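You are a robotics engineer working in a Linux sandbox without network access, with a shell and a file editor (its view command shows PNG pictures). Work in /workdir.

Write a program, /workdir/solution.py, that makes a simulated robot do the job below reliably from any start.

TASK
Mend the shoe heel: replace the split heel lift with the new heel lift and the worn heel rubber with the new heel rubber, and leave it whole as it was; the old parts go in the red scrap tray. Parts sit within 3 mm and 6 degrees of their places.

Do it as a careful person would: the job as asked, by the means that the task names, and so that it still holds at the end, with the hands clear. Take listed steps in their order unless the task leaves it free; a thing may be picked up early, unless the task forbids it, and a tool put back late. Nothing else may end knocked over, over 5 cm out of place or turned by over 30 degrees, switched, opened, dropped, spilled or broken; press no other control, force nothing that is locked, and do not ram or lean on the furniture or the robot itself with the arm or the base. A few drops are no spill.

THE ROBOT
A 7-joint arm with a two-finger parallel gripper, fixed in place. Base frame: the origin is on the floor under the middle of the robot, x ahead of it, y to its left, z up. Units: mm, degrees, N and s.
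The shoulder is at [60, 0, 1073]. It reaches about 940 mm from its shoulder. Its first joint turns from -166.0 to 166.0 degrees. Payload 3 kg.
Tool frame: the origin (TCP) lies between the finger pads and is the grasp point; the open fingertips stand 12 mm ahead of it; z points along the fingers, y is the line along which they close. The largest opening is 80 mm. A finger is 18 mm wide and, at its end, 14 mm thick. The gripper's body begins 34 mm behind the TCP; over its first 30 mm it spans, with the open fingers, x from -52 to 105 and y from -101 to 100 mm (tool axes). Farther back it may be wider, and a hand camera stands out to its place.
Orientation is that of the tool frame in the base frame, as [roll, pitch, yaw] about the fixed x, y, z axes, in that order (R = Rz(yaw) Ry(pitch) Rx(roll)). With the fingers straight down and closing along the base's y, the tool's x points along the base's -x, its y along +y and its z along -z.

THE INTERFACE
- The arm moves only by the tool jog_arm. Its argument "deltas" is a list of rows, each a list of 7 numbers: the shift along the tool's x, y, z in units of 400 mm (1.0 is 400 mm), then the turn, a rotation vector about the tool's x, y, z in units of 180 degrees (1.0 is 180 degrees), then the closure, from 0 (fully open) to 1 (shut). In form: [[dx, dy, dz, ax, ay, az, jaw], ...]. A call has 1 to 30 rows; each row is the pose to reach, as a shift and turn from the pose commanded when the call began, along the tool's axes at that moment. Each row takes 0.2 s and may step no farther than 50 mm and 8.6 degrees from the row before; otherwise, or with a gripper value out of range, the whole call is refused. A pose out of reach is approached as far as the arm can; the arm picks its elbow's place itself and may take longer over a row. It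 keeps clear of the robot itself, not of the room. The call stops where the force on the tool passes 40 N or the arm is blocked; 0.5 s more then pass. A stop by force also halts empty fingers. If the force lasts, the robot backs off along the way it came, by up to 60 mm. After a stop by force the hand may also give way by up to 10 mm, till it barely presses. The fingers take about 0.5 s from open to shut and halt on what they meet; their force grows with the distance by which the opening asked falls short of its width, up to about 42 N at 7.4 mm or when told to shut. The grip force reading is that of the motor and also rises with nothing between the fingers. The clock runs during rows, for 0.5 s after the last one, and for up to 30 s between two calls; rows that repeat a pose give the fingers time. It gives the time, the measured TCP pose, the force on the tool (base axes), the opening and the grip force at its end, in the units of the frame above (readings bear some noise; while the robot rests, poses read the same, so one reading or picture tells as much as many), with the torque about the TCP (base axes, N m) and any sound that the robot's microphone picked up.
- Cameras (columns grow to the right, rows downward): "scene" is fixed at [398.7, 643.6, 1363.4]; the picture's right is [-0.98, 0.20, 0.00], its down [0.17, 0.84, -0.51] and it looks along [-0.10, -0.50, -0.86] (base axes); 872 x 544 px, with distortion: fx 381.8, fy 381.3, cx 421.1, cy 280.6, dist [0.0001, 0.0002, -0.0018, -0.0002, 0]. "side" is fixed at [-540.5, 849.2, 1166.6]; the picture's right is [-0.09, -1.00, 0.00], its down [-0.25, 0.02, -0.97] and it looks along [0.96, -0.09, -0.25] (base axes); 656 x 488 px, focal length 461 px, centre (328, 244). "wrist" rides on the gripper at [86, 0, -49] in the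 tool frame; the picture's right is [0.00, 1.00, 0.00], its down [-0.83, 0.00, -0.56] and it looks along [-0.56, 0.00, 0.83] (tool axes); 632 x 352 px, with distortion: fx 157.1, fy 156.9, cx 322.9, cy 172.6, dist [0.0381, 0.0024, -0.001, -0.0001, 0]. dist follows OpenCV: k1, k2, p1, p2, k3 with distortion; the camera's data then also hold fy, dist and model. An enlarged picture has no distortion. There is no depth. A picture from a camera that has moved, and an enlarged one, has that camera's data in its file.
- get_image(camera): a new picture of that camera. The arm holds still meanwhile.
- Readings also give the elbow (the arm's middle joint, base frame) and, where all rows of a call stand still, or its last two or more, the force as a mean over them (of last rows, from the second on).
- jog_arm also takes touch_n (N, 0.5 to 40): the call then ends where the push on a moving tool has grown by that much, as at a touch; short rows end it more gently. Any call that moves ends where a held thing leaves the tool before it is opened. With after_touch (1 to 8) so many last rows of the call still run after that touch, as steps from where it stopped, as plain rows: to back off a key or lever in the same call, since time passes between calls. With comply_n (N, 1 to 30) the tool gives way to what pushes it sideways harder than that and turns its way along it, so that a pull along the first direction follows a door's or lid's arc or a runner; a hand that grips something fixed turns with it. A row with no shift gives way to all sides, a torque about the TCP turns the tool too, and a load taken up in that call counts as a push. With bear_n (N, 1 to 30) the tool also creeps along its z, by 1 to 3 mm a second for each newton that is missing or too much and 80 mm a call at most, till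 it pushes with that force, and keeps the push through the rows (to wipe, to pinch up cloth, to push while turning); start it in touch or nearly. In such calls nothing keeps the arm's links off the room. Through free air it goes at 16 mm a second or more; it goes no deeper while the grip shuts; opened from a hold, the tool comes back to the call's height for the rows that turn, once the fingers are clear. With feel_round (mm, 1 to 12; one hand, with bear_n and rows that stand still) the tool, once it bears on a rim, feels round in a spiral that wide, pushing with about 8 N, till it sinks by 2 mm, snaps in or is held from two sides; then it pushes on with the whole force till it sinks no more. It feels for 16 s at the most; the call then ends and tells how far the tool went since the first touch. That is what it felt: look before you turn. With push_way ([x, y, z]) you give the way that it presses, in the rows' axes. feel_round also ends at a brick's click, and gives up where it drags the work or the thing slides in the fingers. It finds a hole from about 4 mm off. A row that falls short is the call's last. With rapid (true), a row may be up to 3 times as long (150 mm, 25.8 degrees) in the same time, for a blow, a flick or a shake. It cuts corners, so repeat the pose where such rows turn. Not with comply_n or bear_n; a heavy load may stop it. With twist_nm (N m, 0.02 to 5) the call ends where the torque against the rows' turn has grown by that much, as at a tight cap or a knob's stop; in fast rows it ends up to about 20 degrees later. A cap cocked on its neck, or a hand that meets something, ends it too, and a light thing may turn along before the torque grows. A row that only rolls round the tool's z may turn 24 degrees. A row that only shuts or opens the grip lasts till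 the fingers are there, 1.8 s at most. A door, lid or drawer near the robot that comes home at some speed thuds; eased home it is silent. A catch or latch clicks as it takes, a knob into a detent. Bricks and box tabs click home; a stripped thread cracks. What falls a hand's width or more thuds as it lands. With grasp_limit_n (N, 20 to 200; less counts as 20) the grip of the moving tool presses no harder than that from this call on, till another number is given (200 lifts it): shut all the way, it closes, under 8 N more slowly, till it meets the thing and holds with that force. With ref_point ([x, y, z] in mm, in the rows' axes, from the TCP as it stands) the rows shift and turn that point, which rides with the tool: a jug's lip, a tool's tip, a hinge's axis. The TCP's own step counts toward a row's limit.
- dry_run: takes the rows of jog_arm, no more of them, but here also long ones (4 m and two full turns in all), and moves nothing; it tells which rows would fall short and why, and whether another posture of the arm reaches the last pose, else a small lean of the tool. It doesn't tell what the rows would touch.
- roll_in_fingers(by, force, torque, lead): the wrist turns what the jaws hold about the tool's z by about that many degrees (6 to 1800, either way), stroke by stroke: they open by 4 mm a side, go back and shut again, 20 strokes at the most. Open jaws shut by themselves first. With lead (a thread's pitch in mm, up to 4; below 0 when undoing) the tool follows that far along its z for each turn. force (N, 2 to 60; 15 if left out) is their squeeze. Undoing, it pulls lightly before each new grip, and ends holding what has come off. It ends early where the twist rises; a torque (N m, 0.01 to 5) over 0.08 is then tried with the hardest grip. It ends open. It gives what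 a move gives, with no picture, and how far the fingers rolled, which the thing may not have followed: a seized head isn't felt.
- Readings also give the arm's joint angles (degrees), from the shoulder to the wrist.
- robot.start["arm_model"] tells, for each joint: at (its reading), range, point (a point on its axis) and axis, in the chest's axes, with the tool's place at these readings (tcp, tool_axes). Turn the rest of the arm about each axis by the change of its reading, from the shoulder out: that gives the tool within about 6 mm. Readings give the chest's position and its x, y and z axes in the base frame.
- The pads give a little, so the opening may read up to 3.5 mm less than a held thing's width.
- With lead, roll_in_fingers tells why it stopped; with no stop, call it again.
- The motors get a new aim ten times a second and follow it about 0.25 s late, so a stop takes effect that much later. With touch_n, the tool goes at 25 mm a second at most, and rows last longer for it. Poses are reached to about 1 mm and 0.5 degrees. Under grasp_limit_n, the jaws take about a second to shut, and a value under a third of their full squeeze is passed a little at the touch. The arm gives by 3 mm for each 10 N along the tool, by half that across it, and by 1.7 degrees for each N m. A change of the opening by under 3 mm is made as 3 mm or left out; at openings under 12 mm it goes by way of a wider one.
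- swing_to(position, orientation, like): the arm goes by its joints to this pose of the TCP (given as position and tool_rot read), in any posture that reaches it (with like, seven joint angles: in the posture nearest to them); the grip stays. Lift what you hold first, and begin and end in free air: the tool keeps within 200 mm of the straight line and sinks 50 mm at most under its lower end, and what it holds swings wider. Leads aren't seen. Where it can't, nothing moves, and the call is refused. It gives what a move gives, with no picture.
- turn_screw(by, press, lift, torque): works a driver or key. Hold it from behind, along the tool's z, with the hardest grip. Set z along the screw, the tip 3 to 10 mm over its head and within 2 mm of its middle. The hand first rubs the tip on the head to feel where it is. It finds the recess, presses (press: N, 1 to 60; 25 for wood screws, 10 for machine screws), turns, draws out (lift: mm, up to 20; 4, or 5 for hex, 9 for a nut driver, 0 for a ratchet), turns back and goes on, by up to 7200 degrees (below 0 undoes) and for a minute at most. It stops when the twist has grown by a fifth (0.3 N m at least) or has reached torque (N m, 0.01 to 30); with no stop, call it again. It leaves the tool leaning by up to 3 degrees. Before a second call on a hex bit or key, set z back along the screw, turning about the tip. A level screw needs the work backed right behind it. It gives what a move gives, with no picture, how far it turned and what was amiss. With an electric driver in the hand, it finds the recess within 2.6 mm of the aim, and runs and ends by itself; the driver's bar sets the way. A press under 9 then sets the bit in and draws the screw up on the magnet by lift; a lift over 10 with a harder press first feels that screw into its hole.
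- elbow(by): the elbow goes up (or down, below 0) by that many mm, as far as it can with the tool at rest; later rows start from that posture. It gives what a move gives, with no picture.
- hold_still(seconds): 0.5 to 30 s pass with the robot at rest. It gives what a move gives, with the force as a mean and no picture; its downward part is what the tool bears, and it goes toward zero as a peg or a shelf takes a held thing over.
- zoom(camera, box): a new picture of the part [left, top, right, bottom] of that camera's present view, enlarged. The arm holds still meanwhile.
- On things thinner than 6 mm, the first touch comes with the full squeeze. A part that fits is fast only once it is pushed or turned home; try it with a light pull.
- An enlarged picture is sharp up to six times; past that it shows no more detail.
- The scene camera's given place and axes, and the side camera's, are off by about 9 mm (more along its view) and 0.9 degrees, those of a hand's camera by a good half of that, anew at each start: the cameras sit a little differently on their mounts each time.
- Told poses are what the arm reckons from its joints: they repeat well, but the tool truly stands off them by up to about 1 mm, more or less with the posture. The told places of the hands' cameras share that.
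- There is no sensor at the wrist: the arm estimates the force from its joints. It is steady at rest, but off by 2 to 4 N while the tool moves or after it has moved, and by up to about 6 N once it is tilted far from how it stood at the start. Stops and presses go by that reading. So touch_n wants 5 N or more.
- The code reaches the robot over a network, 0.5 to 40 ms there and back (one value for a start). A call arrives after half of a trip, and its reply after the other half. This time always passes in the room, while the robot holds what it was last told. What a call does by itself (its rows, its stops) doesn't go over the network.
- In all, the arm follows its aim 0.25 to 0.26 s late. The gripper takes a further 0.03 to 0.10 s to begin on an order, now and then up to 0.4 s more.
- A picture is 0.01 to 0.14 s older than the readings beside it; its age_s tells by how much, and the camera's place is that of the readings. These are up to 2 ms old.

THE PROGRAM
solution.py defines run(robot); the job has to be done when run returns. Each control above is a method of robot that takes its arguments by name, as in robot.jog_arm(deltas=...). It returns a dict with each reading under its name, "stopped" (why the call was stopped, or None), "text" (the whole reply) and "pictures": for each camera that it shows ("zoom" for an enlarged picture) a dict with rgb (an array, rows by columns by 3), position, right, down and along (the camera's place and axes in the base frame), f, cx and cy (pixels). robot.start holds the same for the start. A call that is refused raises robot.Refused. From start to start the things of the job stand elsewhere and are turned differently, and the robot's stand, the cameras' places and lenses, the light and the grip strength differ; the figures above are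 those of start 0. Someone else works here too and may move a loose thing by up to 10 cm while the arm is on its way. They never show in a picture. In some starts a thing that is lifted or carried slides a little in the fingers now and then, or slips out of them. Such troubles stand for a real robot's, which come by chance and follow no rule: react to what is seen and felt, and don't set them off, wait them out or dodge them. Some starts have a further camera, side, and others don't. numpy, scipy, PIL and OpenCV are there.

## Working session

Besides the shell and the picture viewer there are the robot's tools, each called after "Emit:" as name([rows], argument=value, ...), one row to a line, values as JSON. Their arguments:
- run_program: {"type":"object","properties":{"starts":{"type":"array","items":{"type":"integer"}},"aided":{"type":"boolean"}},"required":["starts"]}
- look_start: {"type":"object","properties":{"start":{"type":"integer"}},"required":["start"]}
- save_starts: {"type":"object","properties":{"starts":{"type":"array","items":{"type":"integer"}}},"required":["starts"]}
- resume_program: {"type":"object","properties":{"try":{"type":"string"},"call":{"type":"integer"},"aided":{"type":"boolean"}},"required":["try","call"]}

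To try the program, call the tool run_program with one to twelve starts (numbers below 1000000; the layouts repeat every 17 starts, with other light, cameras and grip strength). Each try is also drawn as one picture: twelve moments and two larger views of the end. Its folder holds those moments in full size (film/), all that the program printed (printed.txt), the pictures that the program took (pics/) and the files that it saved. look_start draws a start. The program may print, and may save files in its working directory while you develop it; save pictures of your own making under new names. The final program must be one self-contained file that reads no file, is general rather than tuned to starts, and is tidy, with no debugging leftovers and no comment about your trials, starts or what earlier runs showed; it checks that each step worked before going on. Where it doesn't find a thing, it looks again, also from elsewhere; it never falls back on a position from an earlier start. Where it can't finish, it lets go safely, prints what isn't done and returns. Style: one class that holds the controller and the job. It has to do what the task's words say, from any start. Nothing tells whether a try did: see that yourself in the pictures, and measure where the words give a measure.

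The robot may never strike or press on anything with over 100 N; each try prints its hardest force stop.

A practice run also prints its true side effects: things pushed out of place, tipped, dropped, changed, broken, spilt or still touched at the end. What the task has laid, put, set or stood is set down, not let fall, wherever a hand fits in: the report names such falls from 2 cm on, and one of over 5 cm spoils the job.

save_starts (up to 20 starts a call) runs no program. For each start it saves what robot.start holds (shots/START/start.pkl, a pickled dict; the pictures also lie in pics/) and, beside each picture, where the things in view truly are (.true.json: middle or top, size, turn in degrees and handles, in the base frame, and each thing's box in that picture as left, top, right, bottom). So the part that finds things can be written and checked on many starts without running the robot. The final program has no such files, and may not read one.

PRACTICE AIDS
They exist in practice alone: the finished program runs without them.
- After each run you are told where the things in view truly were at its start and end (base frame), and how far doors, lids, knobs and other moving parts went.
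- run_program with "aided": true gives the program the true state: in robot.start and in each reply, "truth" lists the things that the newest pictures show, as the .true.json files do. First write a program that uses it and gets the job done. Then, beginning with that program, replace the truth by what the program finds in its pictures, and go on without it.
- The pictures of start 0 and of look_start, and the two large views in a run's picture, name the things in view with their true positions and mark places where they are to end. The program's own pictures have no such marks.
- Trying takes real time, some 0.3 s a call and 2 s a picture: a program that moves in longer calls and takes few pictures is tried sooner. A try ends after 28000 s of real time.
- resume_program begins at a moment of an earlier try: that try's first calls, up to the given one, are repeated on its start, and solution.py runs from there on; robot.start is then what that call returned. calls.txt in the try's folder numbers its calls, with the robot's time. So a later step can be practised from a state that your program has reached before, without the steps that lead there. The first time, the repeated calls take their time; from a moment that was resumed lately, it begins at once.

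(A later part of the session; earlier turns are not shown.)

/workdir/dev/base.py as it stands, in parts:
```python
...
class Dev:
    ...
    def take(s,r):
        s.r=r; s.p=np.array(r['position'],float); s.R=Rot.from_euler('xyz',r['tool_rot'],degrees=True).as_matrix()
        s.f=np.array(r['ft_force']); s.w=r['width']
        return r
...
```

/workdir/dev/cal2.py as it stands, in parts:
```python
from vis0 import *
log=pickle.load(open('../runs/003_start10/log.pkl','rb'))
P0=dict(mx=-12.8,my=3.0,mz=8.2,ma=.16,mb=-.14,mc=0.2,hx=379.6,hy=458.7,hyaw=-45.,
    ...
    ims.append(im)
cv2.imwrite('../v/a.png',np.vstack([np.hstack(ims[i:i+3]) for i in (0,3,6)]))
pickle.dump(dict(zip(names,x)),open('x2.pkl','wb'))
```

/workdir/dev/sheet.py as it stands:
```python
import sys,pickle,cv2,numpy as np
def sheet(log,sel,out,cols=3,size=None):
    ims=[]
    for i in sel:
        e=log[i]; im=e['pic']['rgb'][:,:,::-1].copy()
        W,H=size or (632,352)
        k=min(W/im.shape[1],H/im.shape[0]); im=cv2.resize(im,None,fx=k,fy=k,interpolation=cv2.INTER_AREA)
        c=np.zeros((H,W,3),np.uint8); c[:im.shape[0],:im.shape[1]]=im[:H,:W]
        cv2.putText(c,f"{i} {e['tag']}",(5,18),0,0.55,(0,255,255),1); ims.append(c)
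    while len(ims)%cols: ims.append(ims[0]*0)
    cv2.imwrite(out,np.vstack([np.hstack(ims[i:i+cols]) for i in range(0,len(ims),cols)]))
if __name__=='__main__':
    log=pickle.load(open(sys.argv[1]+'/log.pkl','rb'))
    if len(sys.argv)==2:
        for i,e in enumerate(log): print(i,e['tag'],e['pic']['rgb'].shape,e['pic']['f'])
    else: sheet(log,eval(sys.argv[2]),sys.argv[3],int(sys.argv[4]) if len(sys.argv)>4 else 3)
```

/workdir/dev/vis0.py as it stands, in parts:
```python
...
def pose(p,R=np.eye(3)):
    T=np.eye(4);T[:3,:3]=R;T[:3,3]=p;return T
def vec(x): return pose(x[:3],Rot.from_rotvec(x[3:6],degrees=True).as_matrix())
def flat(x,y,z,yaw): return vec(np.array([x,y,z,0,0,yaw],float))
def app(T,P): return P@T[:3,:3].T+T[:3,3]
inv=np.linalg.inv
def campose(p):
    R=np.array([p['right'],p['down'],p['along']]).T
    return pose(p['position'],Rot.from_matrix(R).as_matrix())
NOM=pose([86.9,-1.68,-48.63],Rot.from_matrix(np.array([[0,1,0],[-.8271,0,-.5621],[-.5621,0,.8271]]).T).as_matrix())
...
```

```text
truly, at the start (base frame, mm): broad heel lift middle [411.0, 640.0, 820.0], turned -45.0 degrees; new heel lift middle [144.0, 761.0, 744.0], turned -119.0 degrees; red heel lift middle [413.0, 638.0, 836.0], turned -45.0 degrees; small heel lift middle [414.0, 637.0, 844.0], turned -45.0 degrees; new heel rubber middle [275.0, 678.0, 744.0], turned -94.0 degrees; split heel lift middle [412.0, 639.0, 828.0], turned -45.0 degrees; worn heel rubber middle [414.0, 636.0, 853.0], turned -45.0 degrees; red scrap tray top [607.0, 394.0, 744.0], turned -45.0 degrees
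truly, at the end (base frame, mm): broad heel lift middle [411.0, 640.0, 820.0], turned -45.0 degrees; new heel lift middle [144.0, 761.0, 744.0], turned -119.0 degrees; red heel lift middle [413.0, 638.0, 836.0], turned -45.0 degrees; small heel lift middle [414.0, 637.0, 844.0], turned -45.0 degrees; new heel rubber middle [275.0, 678.0, 744.0], turned -94.0 degrees; split heel lift middle [412.0, 639.0, 828.0], turned -45.0 degrees; worn heel rubber middle [414.0, 636.0, 853.0], turned -45.0 degrees; red scrap tray top [607.0, 394.0, 744.0], turned -45.0 degrees; heel leaflet middle [509.0, 795.0, 873.0], turned -46.0 degrees
7.0, 53.0, 8.0], 'yaw': -45.0, 'tilt': 0, 'foot_top_z': [832.0, 840.0]}, {'name': 'small heel lift', 'centre': [414.0, 637.0, 844.0], 'size': [55.0, 50.0, 8.0], 'yaw': -45.0, 'tilt': 0, 'foot_top_z': [840.0, 848.0]}, {'name': 'new heel rubber', 'centre': [275.0, 678.0, 744.0], 'size': [52.0, 47.0, 9.0], 'yaw': -94.0, 'tilt': 0, 'foot_top_z': [740.0, 749.0]}, {'name': 'split heel lift', 'centre': [412.0, 639.0, 828.0], 'size': [60.0, 56.0, 8.0], 'yaw': -45.0, 'tilt': 0, 'foot_top_z': [824.0, 832.0]}, {'name': 'worn heel rubber', 'centre': [414.0, 636.0, 853.0], 'size': [52.0, 47.0, 9.0], 'yaw': -45.0, 'tilt': 0, 'foot_top_z': [848.0, 858.0]}, {'name': 'red scrap tray', 'top': [607.0, 394.0, 744.0], 'size': [96.0, 156.0], 'yaw': -45.0}, {'name': 'heel leaflet', 'centre': [509.0, 795.0, 873.0], 'size': [420.0, 193.0, 265.0], 'yaw': -46.0, 'tilt': 0, 'foot_top_z': [740.0, 1005.0]}], 'pictures': {}}
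{'stopped': None, 'text': 'would fall short: row 1, 2 (row 1: the arm is stretched; short by 730.0 mm and 0.0 degrees; another posture of the arm reaches the last pose)', 'would fall short': 'row 1, 2 (row 1: the arm is stretched; short by 730.0 mm and 0.0 degrees; another posture of the arm reaches the last pose)', 'truth': [{'name': 'broad heel lift', 'centre': [411.0, 640.0, 820.0], 'size': [62.0, 59.0, 8.0], 'yaw': -45.0, 'tilt': 0, 'foot_top_z': [816.0, 824.0]}, {'name': 'new heel lift', 'centre': [144.0, 761.0, 744.0], 'size': [60.0, 56.0, 8.0], 'yaw': -119.0, 'tilt': 0, 'foot_top_z': [740.0, 748.0]}, {'name': 'red heel lift', 'centre': [413.0, 638.0, 836.0], 'size': [57.0, 53.0, 8.0], 'yaw': -45.0, 'tilt': 0, 'foot_top_z': [832.0, 840.0]}, {'name': 'small heel lift', 'centre': [414.0, 637.0, 844.0], 'size': [55.0, 50.0, 8.0], 'yaw': -45.0, 'tilt': 0, 'foot_top_z': [840.0, 848.0]}, {'name': 'new heel rubber', 'centre': [275.0, 678.0, 744.0], 'size': [52.0, 47.0, 9.0], 'yaw': -94.0, 'tilt': 0, 'foot_top_z': [740.0, 749.0]}, {'name': 'split heel lift', 'centre': [412.0, 639.0, 828.0], 'size': [60.0, 56.0, 8.0], 'yaw': -45.0, 'tilt': 0, 'foot_top_z': [824.0, 832.0]}, {'name': 'worn heel rubber', 'centre': [414.0, 636.0, 853.0], 'size': [52.0, 47.0, 9.0], 'yaw': -45.0, 'tilt': 0, 'foot_top_z': [848.0, 858.0]}, {'name': 'red scrap tray', 'top': [607.0, 394.0, 744.0], 'size': [96.0, 156.0], 'yaw': -45.0}, {'name': 'heel leaflet', 'centre': [509.0, 795.0, 873.0], 'size': [420.0, 193.0, 265.0], 'yaw': -46.0, 'tilt': 0, 'foot_top_z': [740.0, 1005.0]}], 'pictures': {}}

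start 25: the program ran to its end; ended at 28 s after 24 calls; force stops 0; side effects: none; picture: runs/005_start25/film.png
truly, at the start (base frame, mm): broad heel lift middle [446.0, 604.0, 820.0], turned -45.0 degrees; new heel lift middle [381.0, 693.0, 744.0], turned -30.0 degrees; red heel lift middle [448.0, 603.0, 836.0], turned -45.0 degrees; small heel lift middle [449.0, 602.0, 844.0], turned -45.0 degrees; new heel rubber middle [271.0, 727.0, 744.0], turned -89.0 degrees; split heel lift middle [447.0, 604.0, 828.0], turned -45.0 degrees; worn heel rubber middle [450.0, 601.0, 853.0], turned -45.0 degrees; red scrap tray top [642.0, 359.0, 744.0], turned -45.0 degrees
truly, at the end (base frame, mm): broad heel lift middle [446.0, 604.0, 820.0], turned -45.0 degrees; new heel lift middle [381.0, 693.0, 744.0], turned -30.0 degrees; red heel lift middle [448.0, 603.0, 836.0], turned -45.0 degrees; small heel lift middle [449.0, 602.0, 844.0], turned -45.0 degrees; new heel rubber middle [271.0, 727.0, 744.0], turned -89.0 degrees; split heel lift middle [447.0, 604.0, 828.0], turned -45.0 degrees; worn heel rubber middle [450.0, 601.0, 853.0], turned -45.0 degrees; red scrap tray top [642.0, 359.0, 744.0], turned -45.0 degrees; heel leaflet middle [603.0, 754.0, 873.0], turned -45.0 degrees
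57.0, 53.0, 8.0], 'yaw': -45.0, 'tilt': 0, 'foot_top_z': [832.0, 840.0]}, {'name': 'small heel lift', 'centre': [449.0, 602.0, 844.0], 'size': [55.0, 50.0, 8.0], 'yaw': -45.0, 'tilt': 0, 'foot_top_z': [840.0, 848.0]}, {'name': 'new heel rubber', 'centre': [271.0, 727.0, 744.0], 'size': [52.0, 47.0, 9.0], 'yaw': -89.0, 'tilt': 0, 'foot_top_z': [740.0, 749.0]}, {'name': 'split heel lift', 'centre': [447.0, 604.0, 828.0], 'size': [60.0, 56.0, 8.0], 'yaw': -45.0, 'tilt': 0, 'foot_top_z': [824.0, 832.0]}, {'name': 'worn heel rubber', 'centre': [450.0, 601.0, 853.0], 'size': [52.0, 47.0, 9.0], 'yaw': -45.0, 'tilt': 0, 'foot_top_z': [848.0, 858.0]}, {'name': 'red scrap tray', 'top': [642.0, 359.0, 744.0], 'size': [96.0, 156.0], 'yaw': -45.0}, {'name': 'heel leaflet', 'centre': [603.0, 754.0, 873.0], 'size': [420.0, 193.0, 265.0], 'yaw': -45.0, 'tilt': 0, 'foot_top_z': [740.0, 1005.0]}], 'pictures': {}}
{'stopped': None, 'text': 'would fall short: row 1, 2 (row 1: the arm is stretched; short by 780.0 mm and 0.0 degrees; another posture of the arm reaches the last pose)', 'would fall short': 'row 1, 2 (row 1: the arm is stretched; short by 780.0 mm and 0.0 degrees; another posture of the arm reaches the last pose)', 'truth': [{'name': 'broad heel lift', 'centre': [446.0, 604.0, 820.0], 'size': [62.0, 59.0, 8.0], 'yaw': -45.0, 'tilt': 0, 'foot_top_z': [816.0, 824.0]}, {'name': 'new heel lift', 'centre': [381.0, 693.0, 744.0], 'size': [60.0, 56.0, 8.0], 'yaw': -30.0, 'tilt': 0, 'foot_top_z': [740.0, 748.0]}, {'name': 'red heel lift', 'centre': [448.0, 603.0, 836.0], 'size': [57.0, 53.0, 8.0], 'yaw': -45.0, 'tilt': 0, 'foot_top_z': [832.0, 840.0]}, {'name': 'small heel lift', 'centre': [449.0, 602.0, 844.0], 'size': [55.0, 50.0, 8.0], 'yaw': -45.0, 'tilt': 0, 'foot_top_z': [840.0, 848.0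]}, {'name': 'new heel rubber', 'centre': [271.0, 727.0, 744.0], 'size': [52.0, 47.0, 9.0], 'yaw': -89.0, 'tilt': 0, 'foot_top_z': [740.0, 749.0]}, {'name': 'split heel lift', 'centre': [447.0, 604.0, 828.0], 'size': [60.0, 56.0, 8.0], 'yaw': -45.0, 'tilt': 0, 'foot_top_z': [824.0, 832.0]}, {'name': 'worn heel rubber', 'centre': [450.0, 601.0, 853.0], 'size': [52.0, 47.0, 9.0], 'yaw': -45.0, 'tilt': 0, 'foot_top_z': [848.0, 858.0]}, {'name': 'red scrap tray', 'top': [642.0, 359.0, 744.0], 'size': [96.0, 156.0], 'yaw': -45.0}, {'name': 'heel leaflet', 'centre': [603.0, 754.0, 873.0], 'size': [420.0, 193.0, 265.0], 'yaw': -45.0, 'tilt': 0, 'foot_top_z': [740.0, 1005.0]}], 'pictures': {}}

start 28: the program ran to its end; ended at 26 s after 24 calls; force stops 0; side effects: none; picture: runs/005_start28/film.png
truly, at the start (base frame, mm): broad heel lift middle [375.0, 463.0, 820.0], turned -45.0 degrees; new heel lift middle [306.0, 582.0, 744.0], turned -66.0 degrees; red heel lift middle [377.0, 461.0, 836.0], turned -45.0 degrees; small heel lift middle [378.0, 461.0, 844.0], turned -45.0 degrees; new heel rubber middle [175.0, 516.0, 744.0], turned 126.0 degrees; split heel lift middle [376.0, 462.0, 828.0], turned -45.0 degrees; worn heel rubber middle [379.0, 460.0, 853.0], turned -45.0 degrees; red scrap tray top [571.0, 218.0, 744.0], turned -45.0 degrees; heel leaflet middle [527.0, 615.0, 873.0], turned -51.0 degrees
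truly, at the end (base frame, mm): broad heel lift middle [375.0, 463.0, 820.0], turned -45.0 degrees; new heel lift middle [306.0, 582.0, 744.0], turned -66.0 degrees; red heel lift middle [377.0, 461.0, 836.0], turned -45.0 degrees; small heel lift middle [378.0, 461.0, 844.0], turned -45.0 degrees; new heel rubber middle [175.0, 516.0, 744.0], turned 126.0 degrees; split heel lift middle [376.0, 462.0, 828.0], turned -45.0 degrees; worn heel rubber middle [379.0, 460.0, 853.0], turned -45.0 degrees; red scrap tray top [571.0, 218.0, 744.0], turned -45.0 degrees; heel leaflet middle [527.0, 615.0, 873.0], turned -51.0 degrees
57.0, 53.0, 8.0], 'yaw': -45.0, 'tilt': 0, 'foot_top_z': [832.0, 840.0]}, {'name': 'small heel lift', 'centre': [378.0, 461.0, 844.0], 'size': [55.0, 50.0, 8.0], 'yaw': -45.0, 'tilt': 0, 'foot_top_z': [840.0, 848.0]}, {'name': 'new heel rubber', 'centre': [175.0, 516.0, 744.0], 'size': [52.0, 47.0, 9.0], 'yaw': 126.0, 'tilt': 0, 'foot_top_z': [740.0, 749.0]}, {'name': 'split heel lift', 'centre': [376.0, 462.0, 828.0], 'size': [60.0, 56.0, 8.0], 'yaw': -45.0, 'tilt': 0, 'foot_top_z': [824.0, 832.0]}, {'name': 'worn heel rubber', 'centre': [379.0, 460.0, 853.0], 'size': [52.0, 47.0, 9.0], 'yaw': -45.0, 'tilt': 0, 'foot_top_z': [848.0, 858.0]}, {'name': 'red scrap tray', 'top': [571.0, 218.0, 744.0], 'size': [96.0, 156.0], 'yaw': -45.0}, {'name': 'heel leaflet', 'centre': [527.0, 615.0, 873.0], 'size': [420.0, 193.0, 265.0], 'yaw': -51.0, 'tilt': 0, 'foot_top_z': [740.0, 1005.0]}], 'pictures': {}}
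{'stopped': None, 'text': 'would fall short: row 1, 2 (row 1: the arm is stretched; short by 527.0 mm and 0.0 degrees; another posture of the arm reaches the last pose)', 'would fall short': 'row 1, 2 (row 1: the arm is stretched; short by 527.0 mm and 0.0 degrees; another posture of the arm reaches the last pose)', 'truth': [{'name': 'broad heel lift', 'centre': [375.0, 463.0, 820.0], 'size': [62.0, 59.0, 8.0], 'yaw': -45.0, 'tilt': 0, 'foot_top_z': [816.0, 824.0]}, {'name': 'new heel lift', 'centre': [306.0, 582.0, 744.0], 'size': [60.0, 56.0, 8.0], 'yaw': -66.0, 'tilt': 0, 'foot_top_z': [740.0, 748.0]}, {'name': 'red heel lift', 'centre': [377.0, 461.0, 836.0], 'size': [57.0, 53.0, 8.0], 'yaw': -45.0, 'tilt': 0, 'foot_top_z': [832.0, 840.0]}, {'name': 'small heel lift', 'centre': [378.0, 461.0, 844.0], 'size': [55.0, 50.0, 8.0], 'yaw': -45.0, 'tilt': 0, 'foot_top_z': [840.0, 848.0]}, {'name': 'new heel rubber', 'centre': [175.0, 516.0, 744.0], 'size': [52.0, 47.0, 9.0], 'yaw': 126.0, 'tilt': 0, 'foot_top_z': [740.0, 749.0]}, {'name': 'split heel lift', 'centre': [376.0, 462.0, 828.0], 'size': [60.0, 56.0, 8.0], 'yaw': -45.0, 'tilt': 0, 'foot_top_z': [824.0, 832.0]}, {'name': 'worn heel rubber', 'centre': [379.0, 460.0, 853.0], 'size': [52.0, 47.0, 9.0], 'yaw': -45.0, 'tilt': 0, 'foot_top_z': [848.0, 858.0]}, {'name': 'red scrap tray', 'top': [571.0, 218.0, 744.0], 'size': [96.0, 156.0], 'yaw': -45.0}, {'name': 'heel leaflet', 'centre': [527.0, 615.0, 873.0], 'size': [420.0, 193.0, 265.0], 'yaw': -51.0, 'tilt': 0, 'foot_top_z': [740.0, 1005.0]}], 'pictures': {}}

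start 29: the program ran to its end; ended at 26 s after 24 calls; force stops 0; side effects: none; picture: runs/005_start29/film.png
truly, at the start (base frame, mm): broad heel lift middle [269.0, 569.0, 820.0], turned -45.0 degrees; new heel lift middle [131.0, 659.0, 744.0], turned -88.0 degrees; red heel lift middle [271.0, 568.0, 836.0], turned -45.0 degrees; small heel lift middle [272.0, 567.0, 844.0], turned -45.0 degrees; new heel rubber middle [142.0, 539.0, 744.0], turned -102.0 degrees; split heel lift middle [270.0, 568.0, 828.0], turned -45.0 degrees; worn heel rubber middle [273.0, 566.0, 853.0], turned -45.0 degrees; red scrap tray top [465.0, 324.0, 744.0], turned -45.0 degrees; heel leaflet middle [477.0, 630.0, 873.0], turned -38.0 degrees
truly, at the end (base frame, mm): broad heel lift middle [269.0, 569.0, 820.0], turned -45.0 degrees; new heel lift middle [131.0, 659.0, 744.0], turned -88.0 degrees; red heel lift middle [271.0, 568.0, 836.0], turned -45.0 degrees; small heel lift middle [272.0, 567.0, 844.0], turned -45.0 degrees; new heel rubber middle [142.0, 539.0, 744.0], turned -102.0 degrees; split heel lift middle [270.0, 568.0, 828.0], turned -45.0 degrees; worn heel rubber middle [273.0, 566.0, 853.0], turned -45.0 degrees; red scrap tray top [465.0, 324.0, 744.0], turned -45.0 degrees; heel leaflet middle [477.0, 630.0, 873.0], turned -38.0 degrees; red scrap tray middle [465.0, 324.0, 754.0], turned -45.0 degrees
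47.0, 9.0], 'yaw': -102.0, 'tilt': 0, 'foot_top_z': [740.0, 749.0]}, {'name': 'split heel lift', 'centre': [270.0, 568.0, 828.0], 'size': [60.0, 56.0, 8.0], 'yaw': -45.0, 'tilt': 0, 'foot_top_z': [824.0, 832.0]}, {'name': 'worn heel rubber', 'centre': [273.0, 566.0, 853.0], 'size': [52.0, 47.0, 9.0], 'yaw': -45.0, 'tilt': 0, 'foot_top_z': [848.0, 858.0]}, {'name': 'red scrap tray', 'top': [465.0, 324.0, 744.0], 'size': [96.0, 156.0], 'yaw': -45.0}, {'name': 'heel leaflet', 'centre': [477.0, 630.0, 873.0], 'size': [420.0, 193.0, 265.0], 'yaw': -38.0, 'tilt': 0, 'foot_top_z': [740.0, 1005.0]}, {'name': 'red scrap tray', 'centre': [465.0, 324.0, 754.0], 'size': [110.0, 170.0, 28.0], 'yaw': -45.0, 'tilt': 0, 'foot_top_z': [740.0, 768.0]}], 'pictures': {}}
{'stopped': None, 'text': 'would fall short: row 1, 2 (row 1: the arm is stretched; short by 536.0 mm and 0.0 degrees; another posture of the arm reaches the last pose)', 'would fall short': 'row 1, 2 (row 1: the arm is stretched; short by 536.0 mm and 0.0 degrees; another posture of the arm reaches the last pose)', 'truth': [{'name': 'broad heel lift', 'centre': [269.0, 569.0, 820.0], 'size': [62.0, 59.0, 8.0], 'yaw': -45.0, 'tilt': 0, 'foot_top_z': [816.0, 824.0]}, {'name': 'new heel lift', 'centre': [131.0, 659.0, 744.0], 'size': [60.0, 56.0, 8.0], 'yaw': -88.0, 'tilt': 0, 'foot_top_z': [740.0, 748.0]}, {'name': 'red heel lift', 'centre': [271.0, 568.0, 836.0], 'size': [57.0, 53.0, 8.0], 'yaw': -45.0, 'tilt': 0, 'foot_top_z': [832.0, 840.0]}, {'name': 'small heel lift', 'centre': [272.0, 567.0, 844.0], 'size': [55.0, 50.0, 8.0], 'yaw': -45.0, 'tilt': 0, 'foot_top_z': [840.0, 848.0]}, {'name': 'new heel rubber', 'centre': [142.0, 539.0, 744.0], 'size': [52.0, 47.0, 9.0], 'yaw': -102.0, 'tilt': 0, 'foot_top_z': [740.0, 749.0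]}, {'name': 'split heel lift', 'centre': [270.0, 568.0, 828.0], 'size': [60.0, 56.0, 8.0], 'yaw': -45.0, 'tilt': 0, 'foot_top_z': [824.0, 832.0]}, {'name': 'worn heel rubber', 'centre': [273.0, 566.0, 853.0], 'size': [52.0, 47.0, 9.0], 'yaw': -45.0, 'tilt': 0, 'foot_top_z': [848.0, 858.0]}, {'name': 'red scrap tray', 'top': [465.0, 324.0, 744.0], 'size': [96.0, 156.0], 'yaw': -45.0}, {'name': 'heel leaflet', 'centre': [477.0, 630.0, 873.0], 'size': [420.0, 193.0, 265.0], 'yaw': -38.0, 'tilt': 0, 'foot_top_z': [740.0, 1005.0]}, {'name': 'red scrap tray', 'centre': [465.0, 324.0, 754.0], 'size': [110.0, 170.0, 28.0], 'yaw': -45.0, 'tilt': 0, 'foot_top_z': [740.0, 768.0]}], 'pictures': {}}

start 31: the program ran to its end; ended at 27 s after 24 calls; force stops 0; side effects: none; picture: runs/005_start31/film.png
truly, at the start (base frame, mm): broad heel lift middle [446.0, 534.0, 820.0], turned -45.0 degrees; new heel lift middle [256.0, 580.0, 744.0], turned -113.0 degrees; red heel lift middle [448.0, 532.0, 836.0], turned -45.0 degrees; small heel lift middle [449.0, 531.0, 844.0], turned -45.0 degrees; new heel rubber middle [430.0, 603.0, 744.0], turned 76.0 degrees; split heel lift middle [447.0, 533.0, 828.0], turned -45.0 degrees; worn heel rubber middle [450.0, 530.0, 853.0], turned -45.0 degrees; red scrap tray top [642.0, 288.0, 744.0], turned -45.0 degrees
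truly, at the end (base frame, mm): broad heel lift middle [446.0, 534.0, 820.0], turned -45.0 degrees; new heel lift middle [256.0, 580.0, 744.0], turned -113.0 degrees; red heel lift middle [448.0, 532.0, 836.0], turned -45.0 degrees; small heel lift middle [449.0, 531.0, 844.0], turned -45.0 degrees; new heel rubber middle [430.0, 603.0, 744.0], turned 76.0 degrees; split heel lift middle [447.0, 533.0, 828.0], turned -45.0 degrees; worn heel rubber middle [450.0, 530.0, 853.0], turned -45.0 degrees; red scrap tray top [642.0, 288.0, 744.0], turned -45.0 degrees; heel leaflet middle [590.0, 697.0, 873.0], turned -42.0 degrees; red scrap tray middle [642.0, 288.0, 754.0], turned -45.0 degrees
0, 47.0, 9.0], 'yaw': 76.0, 'tilt': 0, 'foot_top_z': [740.0, 749.0]}, {'name': 'split heel lift', 'centre': [447.0, 533.0, 828.0], 'size': [60.0, 56.0, 8.0], 'yaw': -45.0, 'tilt': 0, 'foot_top_z': [824.0, 832.0]}, {'name': 'worn heel rubber', 'centre': [450.0, 530.0, 853.0], 'size': [52.0, 47.0, 9.0], 'yaw': -45.0, 'tilt': 0, 'foot_top_z': [848.0, 858.0]}, {'name': 'red scrap tray', 'top': [642.0, 288.0, 744.0], 'size': [96.0, 156.0], 'yaw': -45.0}, {'name': 'heel leaflet', 'centre': [590.0, 697.0, 873.0], 'size': [420.0, 193.0, 265.0], 'yaw': -42.0, 'tilt': 0, 'foot_top_z': [740.0, 1005.0]}, {'name': 'red scrap tray', 'centre': [642.0, 288.0, 754.0], 'size': [110.0, 170.0, 28.0], 'yaw': -45.0, 'tilt': 0, 'foot_top_z': [740.0, 768.0]}], 'pictures': {}}
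{'stopped': None, 'text': 'would fall short: row 1, 2 (row 1: the arm is stretched; short by 736.0 mm and 0.0 degrees; another posture of the arm reaches the last pose)', 'would fall short': 'row 1, 2 (row 1: the arm is stretched; short by 736.0 mm and 0.0 degrees; another posture of the arm reaches the last pose)', 'truth': [{'name': 'broad heel lift', 'centre': [446.0, 534.0, 820.0], 'size': [62.0, 59.0, 8.0], 'yaw': -45.0, 'tilt': 0, 'foot_top_z': [816.0, 824.0]}, {'name': 'new heel lift', 'centre': [256.0, 580.0, 744.0], 'size': [60.0, 56.0, 8.0], 'yaw': -113.0, 'tilt': 0, 'foot_top_z': [740.0, 748.0]}, {'name': 'red heel lift', 'centre': [448.0, 532.0, 836.0], 'size': [57.0, 53.0, 8.0], 'yaw': -45.0, 'tilt': 0, 'foot_top_z': [832.0, 840.0]}, {'name': 'small heel lift', 'centre': [449.0, 531.0, 844.0], 'size': [55.0, 50.0, 8.0], 'yaw': -45.0, 'tilt': 0, 'foot_top_z': [840.0, 848.0]}, {'name': 'new heel rubber', 'centre': [430.0, 603.0, 744.0], 'size': [52.0, 47.0, 9.0], 'yaw': 76.0, 'tilt': 0, 'foot_top_z': [740.0, 749.0]}, {'name': 'split heel lift', 'centre': [447.0, 533.0, 828.0], 'size': [60.0, 56.0, 8.0], 'yaw': -45.0, 'tilt': 0, 'foot_top_z': [824.0, 832.0]}, {'name': 'worn heel rubber', 'centre': [450.0, 530.0, 853.0], 'size': [52.0, 47.0, 9.0], 'yaw': -45.0, 'tilt': 0, 'foot_top_z': [848.0, 858.0]}, {'name': 'red scrap tray', 'top': [642.0, 288.0, 744.0], 'size': [96.0, 156.0], 'yaw': -45.0}, {'name': 'heel leaflet', 'centre': [590.0, 697.0, 873.0], 'size': [420.0, 193.0, 265.0], 'yaw': -42.0, 'tilt': 0, 'foot_top_z': [740.0, 1005.0]}, {'name': 'red scrap tray', 'centre': [642.0, 288.0, 754.0], 'size': [110.0, 170.0, 28.0], 'yaw': -45.0, 'tilt': 0, 'foot_top_z': [740.0, 768.0]}], 'pictures': {}}

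start 32: the program ran to its end; ended at 28 s after 24 calls; force stops 0; side effects: none; picture: runs/005_start32/film.png
truly, at the start (base frame, mm): broad heel lift middle [305.0, 463.0, 820.0], turned -45.0 degrees; new heel lift middle [112.0, 593.0, 744.0], turned 77.0 degrees; red heel lift middle [307.0, 461.0, 836.0], turned -45.0 degrees; small heel lift middle [307.0, 461.0, 844.0], turned -45.0 degrees; new heel rubber middle [281.0, 542.0, 744.0], turned -158.0 degrees; split heel lift middle [306.0, 462.0, 828.0], turned -45.0 degrees; worn heel rubber middle [308.0, 460.0, 853.0], turned -45.0 degrees; red scrap tray top [501.0, 218.0, 744.0], turned -45.0 degrees
truly, at the end (base frame, mm): broad heel lift middle [305.0, 463.0, 820.0], turned -45.0 degrees; new heel lift middle [112.0, 593.0, 744.0], turned 77.0 degrees; red heel lift middle [307.0, 461.0, 836.0], turned -45.0 degrees; small heel lift middle [307.0, 461.0, 844.0], turned -45.0 degrees; new heel rubber middle [281.0, 542.0, 744.0], turned -158.0 degrees; split heel lift middle [306.0, 462.0, 828.0], turned -45.0 degrees; worn heel rubber middle [308.0, 460.0, 853.0], turned -45.0 degrees; red scrap tray top [501.0, 218.0, 744.0], turned -45.0 degrees; heel leaflet middle [537.0, 551.0, 873.0], turned -46.0 degrees; red scrap tray middle [501.0, 218.0, 754.0], turned -45.0 degrees
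 47.0, 9.0], 'yaw': -158.0, 'tilt': 0, 'foot_top_z': [740.0, 749.0]}, {'name': 'split heel lift', 'centre': [306.0, 462.0, 828.0], 'size': [60.0, 56.0, 8.0], 'yaw': -45.0, 'tilt': 0, 'foot_top_z': [824.0, 832.0]}, {'name': 'worn heel rubber', 'centre': [308.0, 460.0, 853.0], 'size': [52.0, 47.0, 9.0], 'yaw': -45.0, 'tilt': 0, 'foot_top_z': [848.0, 858.0]}, {'name': 'red scrap tray', 'top': [501.0, 218.0, 744.0], 'size': [96.0, 156.0], 'yaw': -45.0}, {'name': 'heel leaflet', 'centre': [537.0, 551.0, 873.0], 'size': [420.0, 193.0, 265.0], 'yaw': -46.0, 'tilt': 0, 'foot_top_z': [740.0, 1005.0]}, {'name': 'red scrap tray', 'centre': [501.0, 218.0, 754.0], 'size': [110.0, 170.0, 28.0], 'yaw': -45.0, 'tilt': 0, 'foot_top_z': [740.0, 768.0]}], 'pictures': {}}
{'stopped': None, 'text': 'would fall short: row 1, 2 (row 1: the arm is stretched; short by 601.0 mm and 0.0 degrees; another posture of the arm reaches the last pose)', 'would fall short': 'row 1, 2 (row 1: the arm is stretched; short by 601.0 mm and 0.0 degrees; another posture of the arm reaches the last pose)', 'truth': [{'name': 'broad heel lift', 'centre': [305.0, 463.0, 820.0], 'size': [62.0, 59.0, 8.0], 'yaw': -45.0, 'tilt': 0, 'foot_top_z': [816.0, 824.0]}, {'name': 'new heel lift', 'centre': [112.0, 593.0, 744.0], 'size': [60.0, 56.0, 8.0], 'yaw': 77.0, 'tilt': 0, 'foot_top_z': [740.0, 748.0]}, {'name': 'red heel lift', 'centre': [307.0, 461.0, 836.0], 'size': [57.0, 53.0, 8.0], 'yaw': -45.0, 'tilt': 0, 'foot_top_z': [832.0, 840.0]}, {'name': 'small heel lift', 'centre': [307.0, 461.0, 844.0], 'size': [55.0, 50.0, 8.0], 'yaw': -45.0, 'tilt': 0, 'foot_top_z': [840.0, 848.0]}, {'name': 'new heel rubber', 'centre': [281.0, 542.0, 744.0], 'size': [52.0, 47.0, 9.0], 'yaw': -158.0, 'tilt': 0, 'foot_top_z': [740.0, 749.0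]}, {'name': 'split heel lift', 'centre': [306.0, 462.0, 828.0], 'size': [60.0, 56.0, 8.0], 'yaw': -45.0, 'tilt': 0, 'foot_top_z': [824.0, 832.0]}, {'name': 'worn heel rubber', 'centre': [308.0, 460.0, 853.0], 'size': [52.0, 47.0, 9.0], 'yaw': -45.0, 'tilt': 0, 'foot_top_z': [848.0, 858.0]}, {'name': 'red scrap tray', 'top': [501.0, 218.0, 744.0], 'size': [96.0, 156.0], 'yaw': -45.0}, {'name': 'heel leaflet', 'centre': [537.0, 551.0, 873.0], 'size': [420.0, 193.0, 265.0], 'yaw': -46.0, 'tilt': 0, 'foot_top_z': [740.0, 1005.0]}, {'name': 'red scrap tray', 'centre': [501.0, 218.0, 754.0], 'size': [110.0, 170.0, 28.0], 'yaw': -45.0, 'tilt': 0, 'foot_top_z': [740.0, 768.0]}], 'pictures': {}}
```

```bash
cd /workdir
python3 - <<'EOF'
import sys,glob; sys.path.insert(0,'dev')
from sheet import *
L=[]
for d in sorted(glob.glob('runs/005_*')):
    log=pickle.load(open(d+'/log.pkl','rb')); e=dict(log[0]); e['tag']=d; L.append(e)
print([(e['tag'],e['pic']['f'],e['pic']['cx'],e['pic']['cy']) for e in log])
sheet(L,range(12),'v/a.png',3)
EOF
```

```text
[('over', 208.1, 322.8, 218.3), ('overfull', 157.1, 322.9, 172.6), ('left', 208.1, 322.8, 218.3), ('right', 208.1, 322.8, 218.3), ('cal0', 489.9, 310.9, 175.6), ('cal1', 355.7, 312.4, 234.8), ('cal2', 426.6, 314.3, 128.9), ('cal3', 380.1, 313.3, 250.9), ('cal4', 386.8, 312.1, 102.1), ('new heel lift', 604.2, 311.7, 395.3), ('new heel rubber', 598.6, 315.4, 398.8)]
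```

View /workdir/v/a.png

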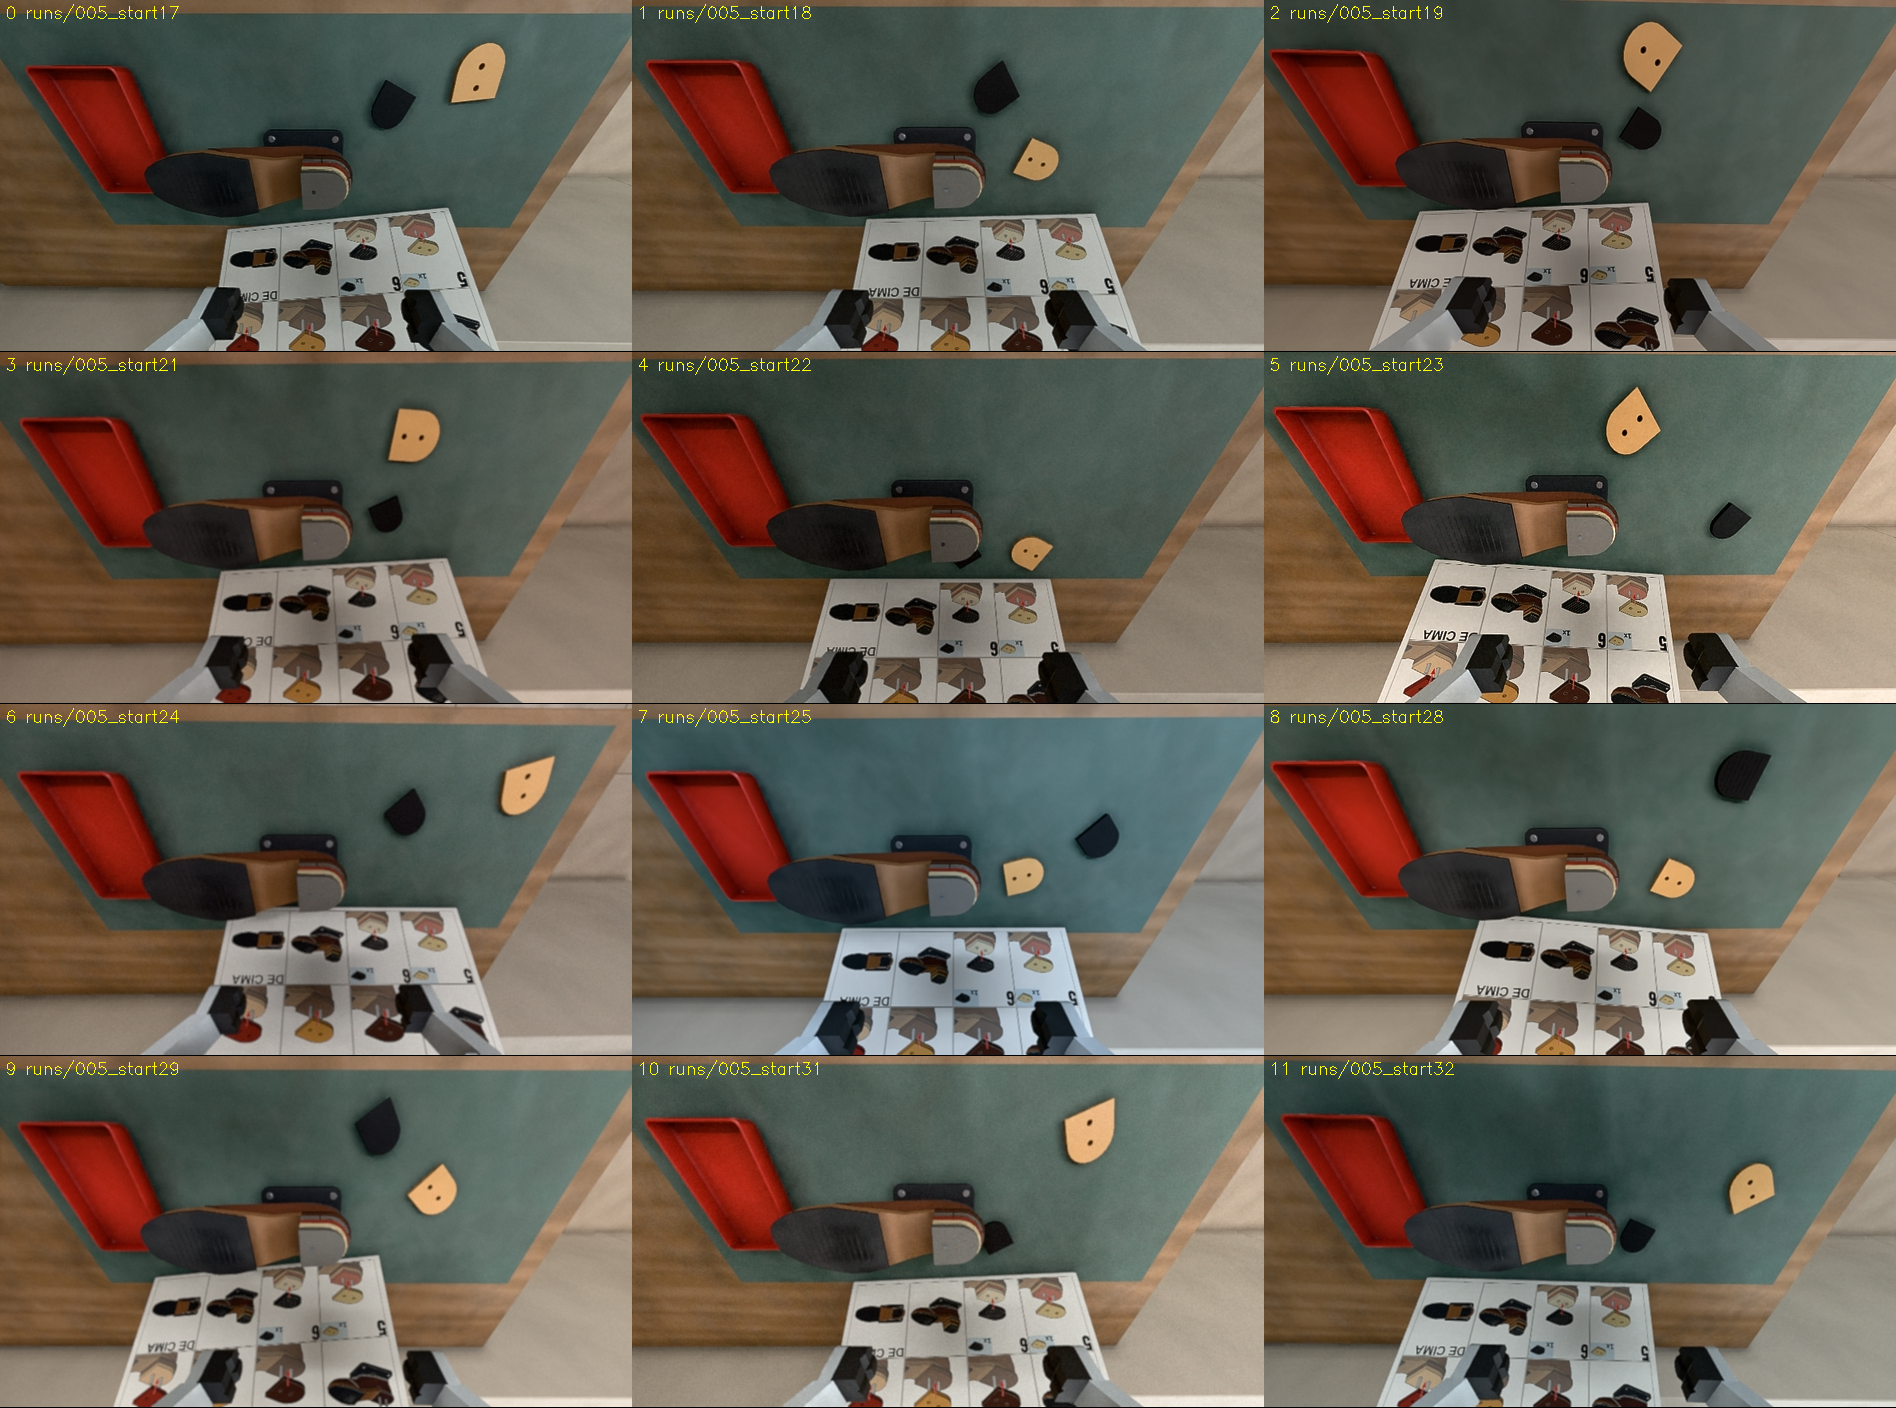

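```bash
cd /workdir/dev; cat > meas.py <<'EOF'
from vis0 import *
import glob
d=pickle.load(open('x2.pkl','rb'))
log=pickle.load(open('../runs/003_start10/log.pkl','rb'))
mount=vec(np.array([d[k] for k in 'mx my mz ma mb mc'.split()]))@NOM
def orth(pic,cam,frame,u0,u1,v0,v1,res):
    X,Y=np.meshgrid(np.arange(u0,u1,res),np.arange(v1,v0,-res))
    Pc=app(inv(cam)@frame,np.stack([X,Y,0*X],-1))
    xy=Pc[...,:2]/Pc[...,2:];r2=(xy**2).sum(-1,keepdims=True);k=pic.get('dist',[0,0]);xy=xy*(1+k[0]*r2+k[1]*r2*r2)
    uv=(xy*pic['f']+[pic['cx'],pic['cy']]).astype(np.float32)
    im=cv2.remap(pic['rgb'],uv[...,0],uv[...,1],cv2.INTER_CUBIC)[:,:,::-1].copy()
    for u in range(-500,600,50):
        x=int((u-u0)/res);cv2.line(im,(x,0),(x,im.shape[0]),(255,255,0) if u==0 else (120,120,0),1);cv2.putText(im,str(u),(x+2,12),0,.4,(0,255,255))
    for v in range(-300,300,50):
        y=int((v1-v)/res);cv2.line(im,(0,y),(im.shape[1],y),(255,255,0) if v==0 else (120,120,0),1);cv2.putText(im,str(v),(2,y-2),0,.4,(0,255,255))
    return im
# mount for start 17 taken as nominal; heel from truth
L=pickle.load(open('../runs/005_start17/log.pkl','rb'))
H=L[0]['T']['worn heel rubber']['centre']
e=L[1];a=orth(e['pic'],campose(e['pic']),flat(H[0],H[1],740,-45),-450,500,-220,260,1.)
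s=pickle.load(open('../shots/6/start.pkl','rb'))['pictures']['scene']
b=orth(s,campose(s),flat(344,495,855,-45),-150,325,-120,120,.5)
# side elevation from the side camera, on the plane v=0
s=pickle.load(open('../shots/10/start.pkl','rb'))['pictures']['wrist']
F=flat(379.3,459,740,-45)@vec(np.array([0,0,0,90,0,0.]))
st=pickle.load(open('../shots/10/start.pkl','rb'))
c=orth(s,pose(st['position'],Rot.from_euler('xyz',st['tool_rot'],degrees=True).as_matrix())@mount,F,-150,325,-60,160,.5)
cv2.imwrite('../v/a.png',np.vstack([a,b,c]))
EOF
python3 meas.py
```

```text
(no output)
```

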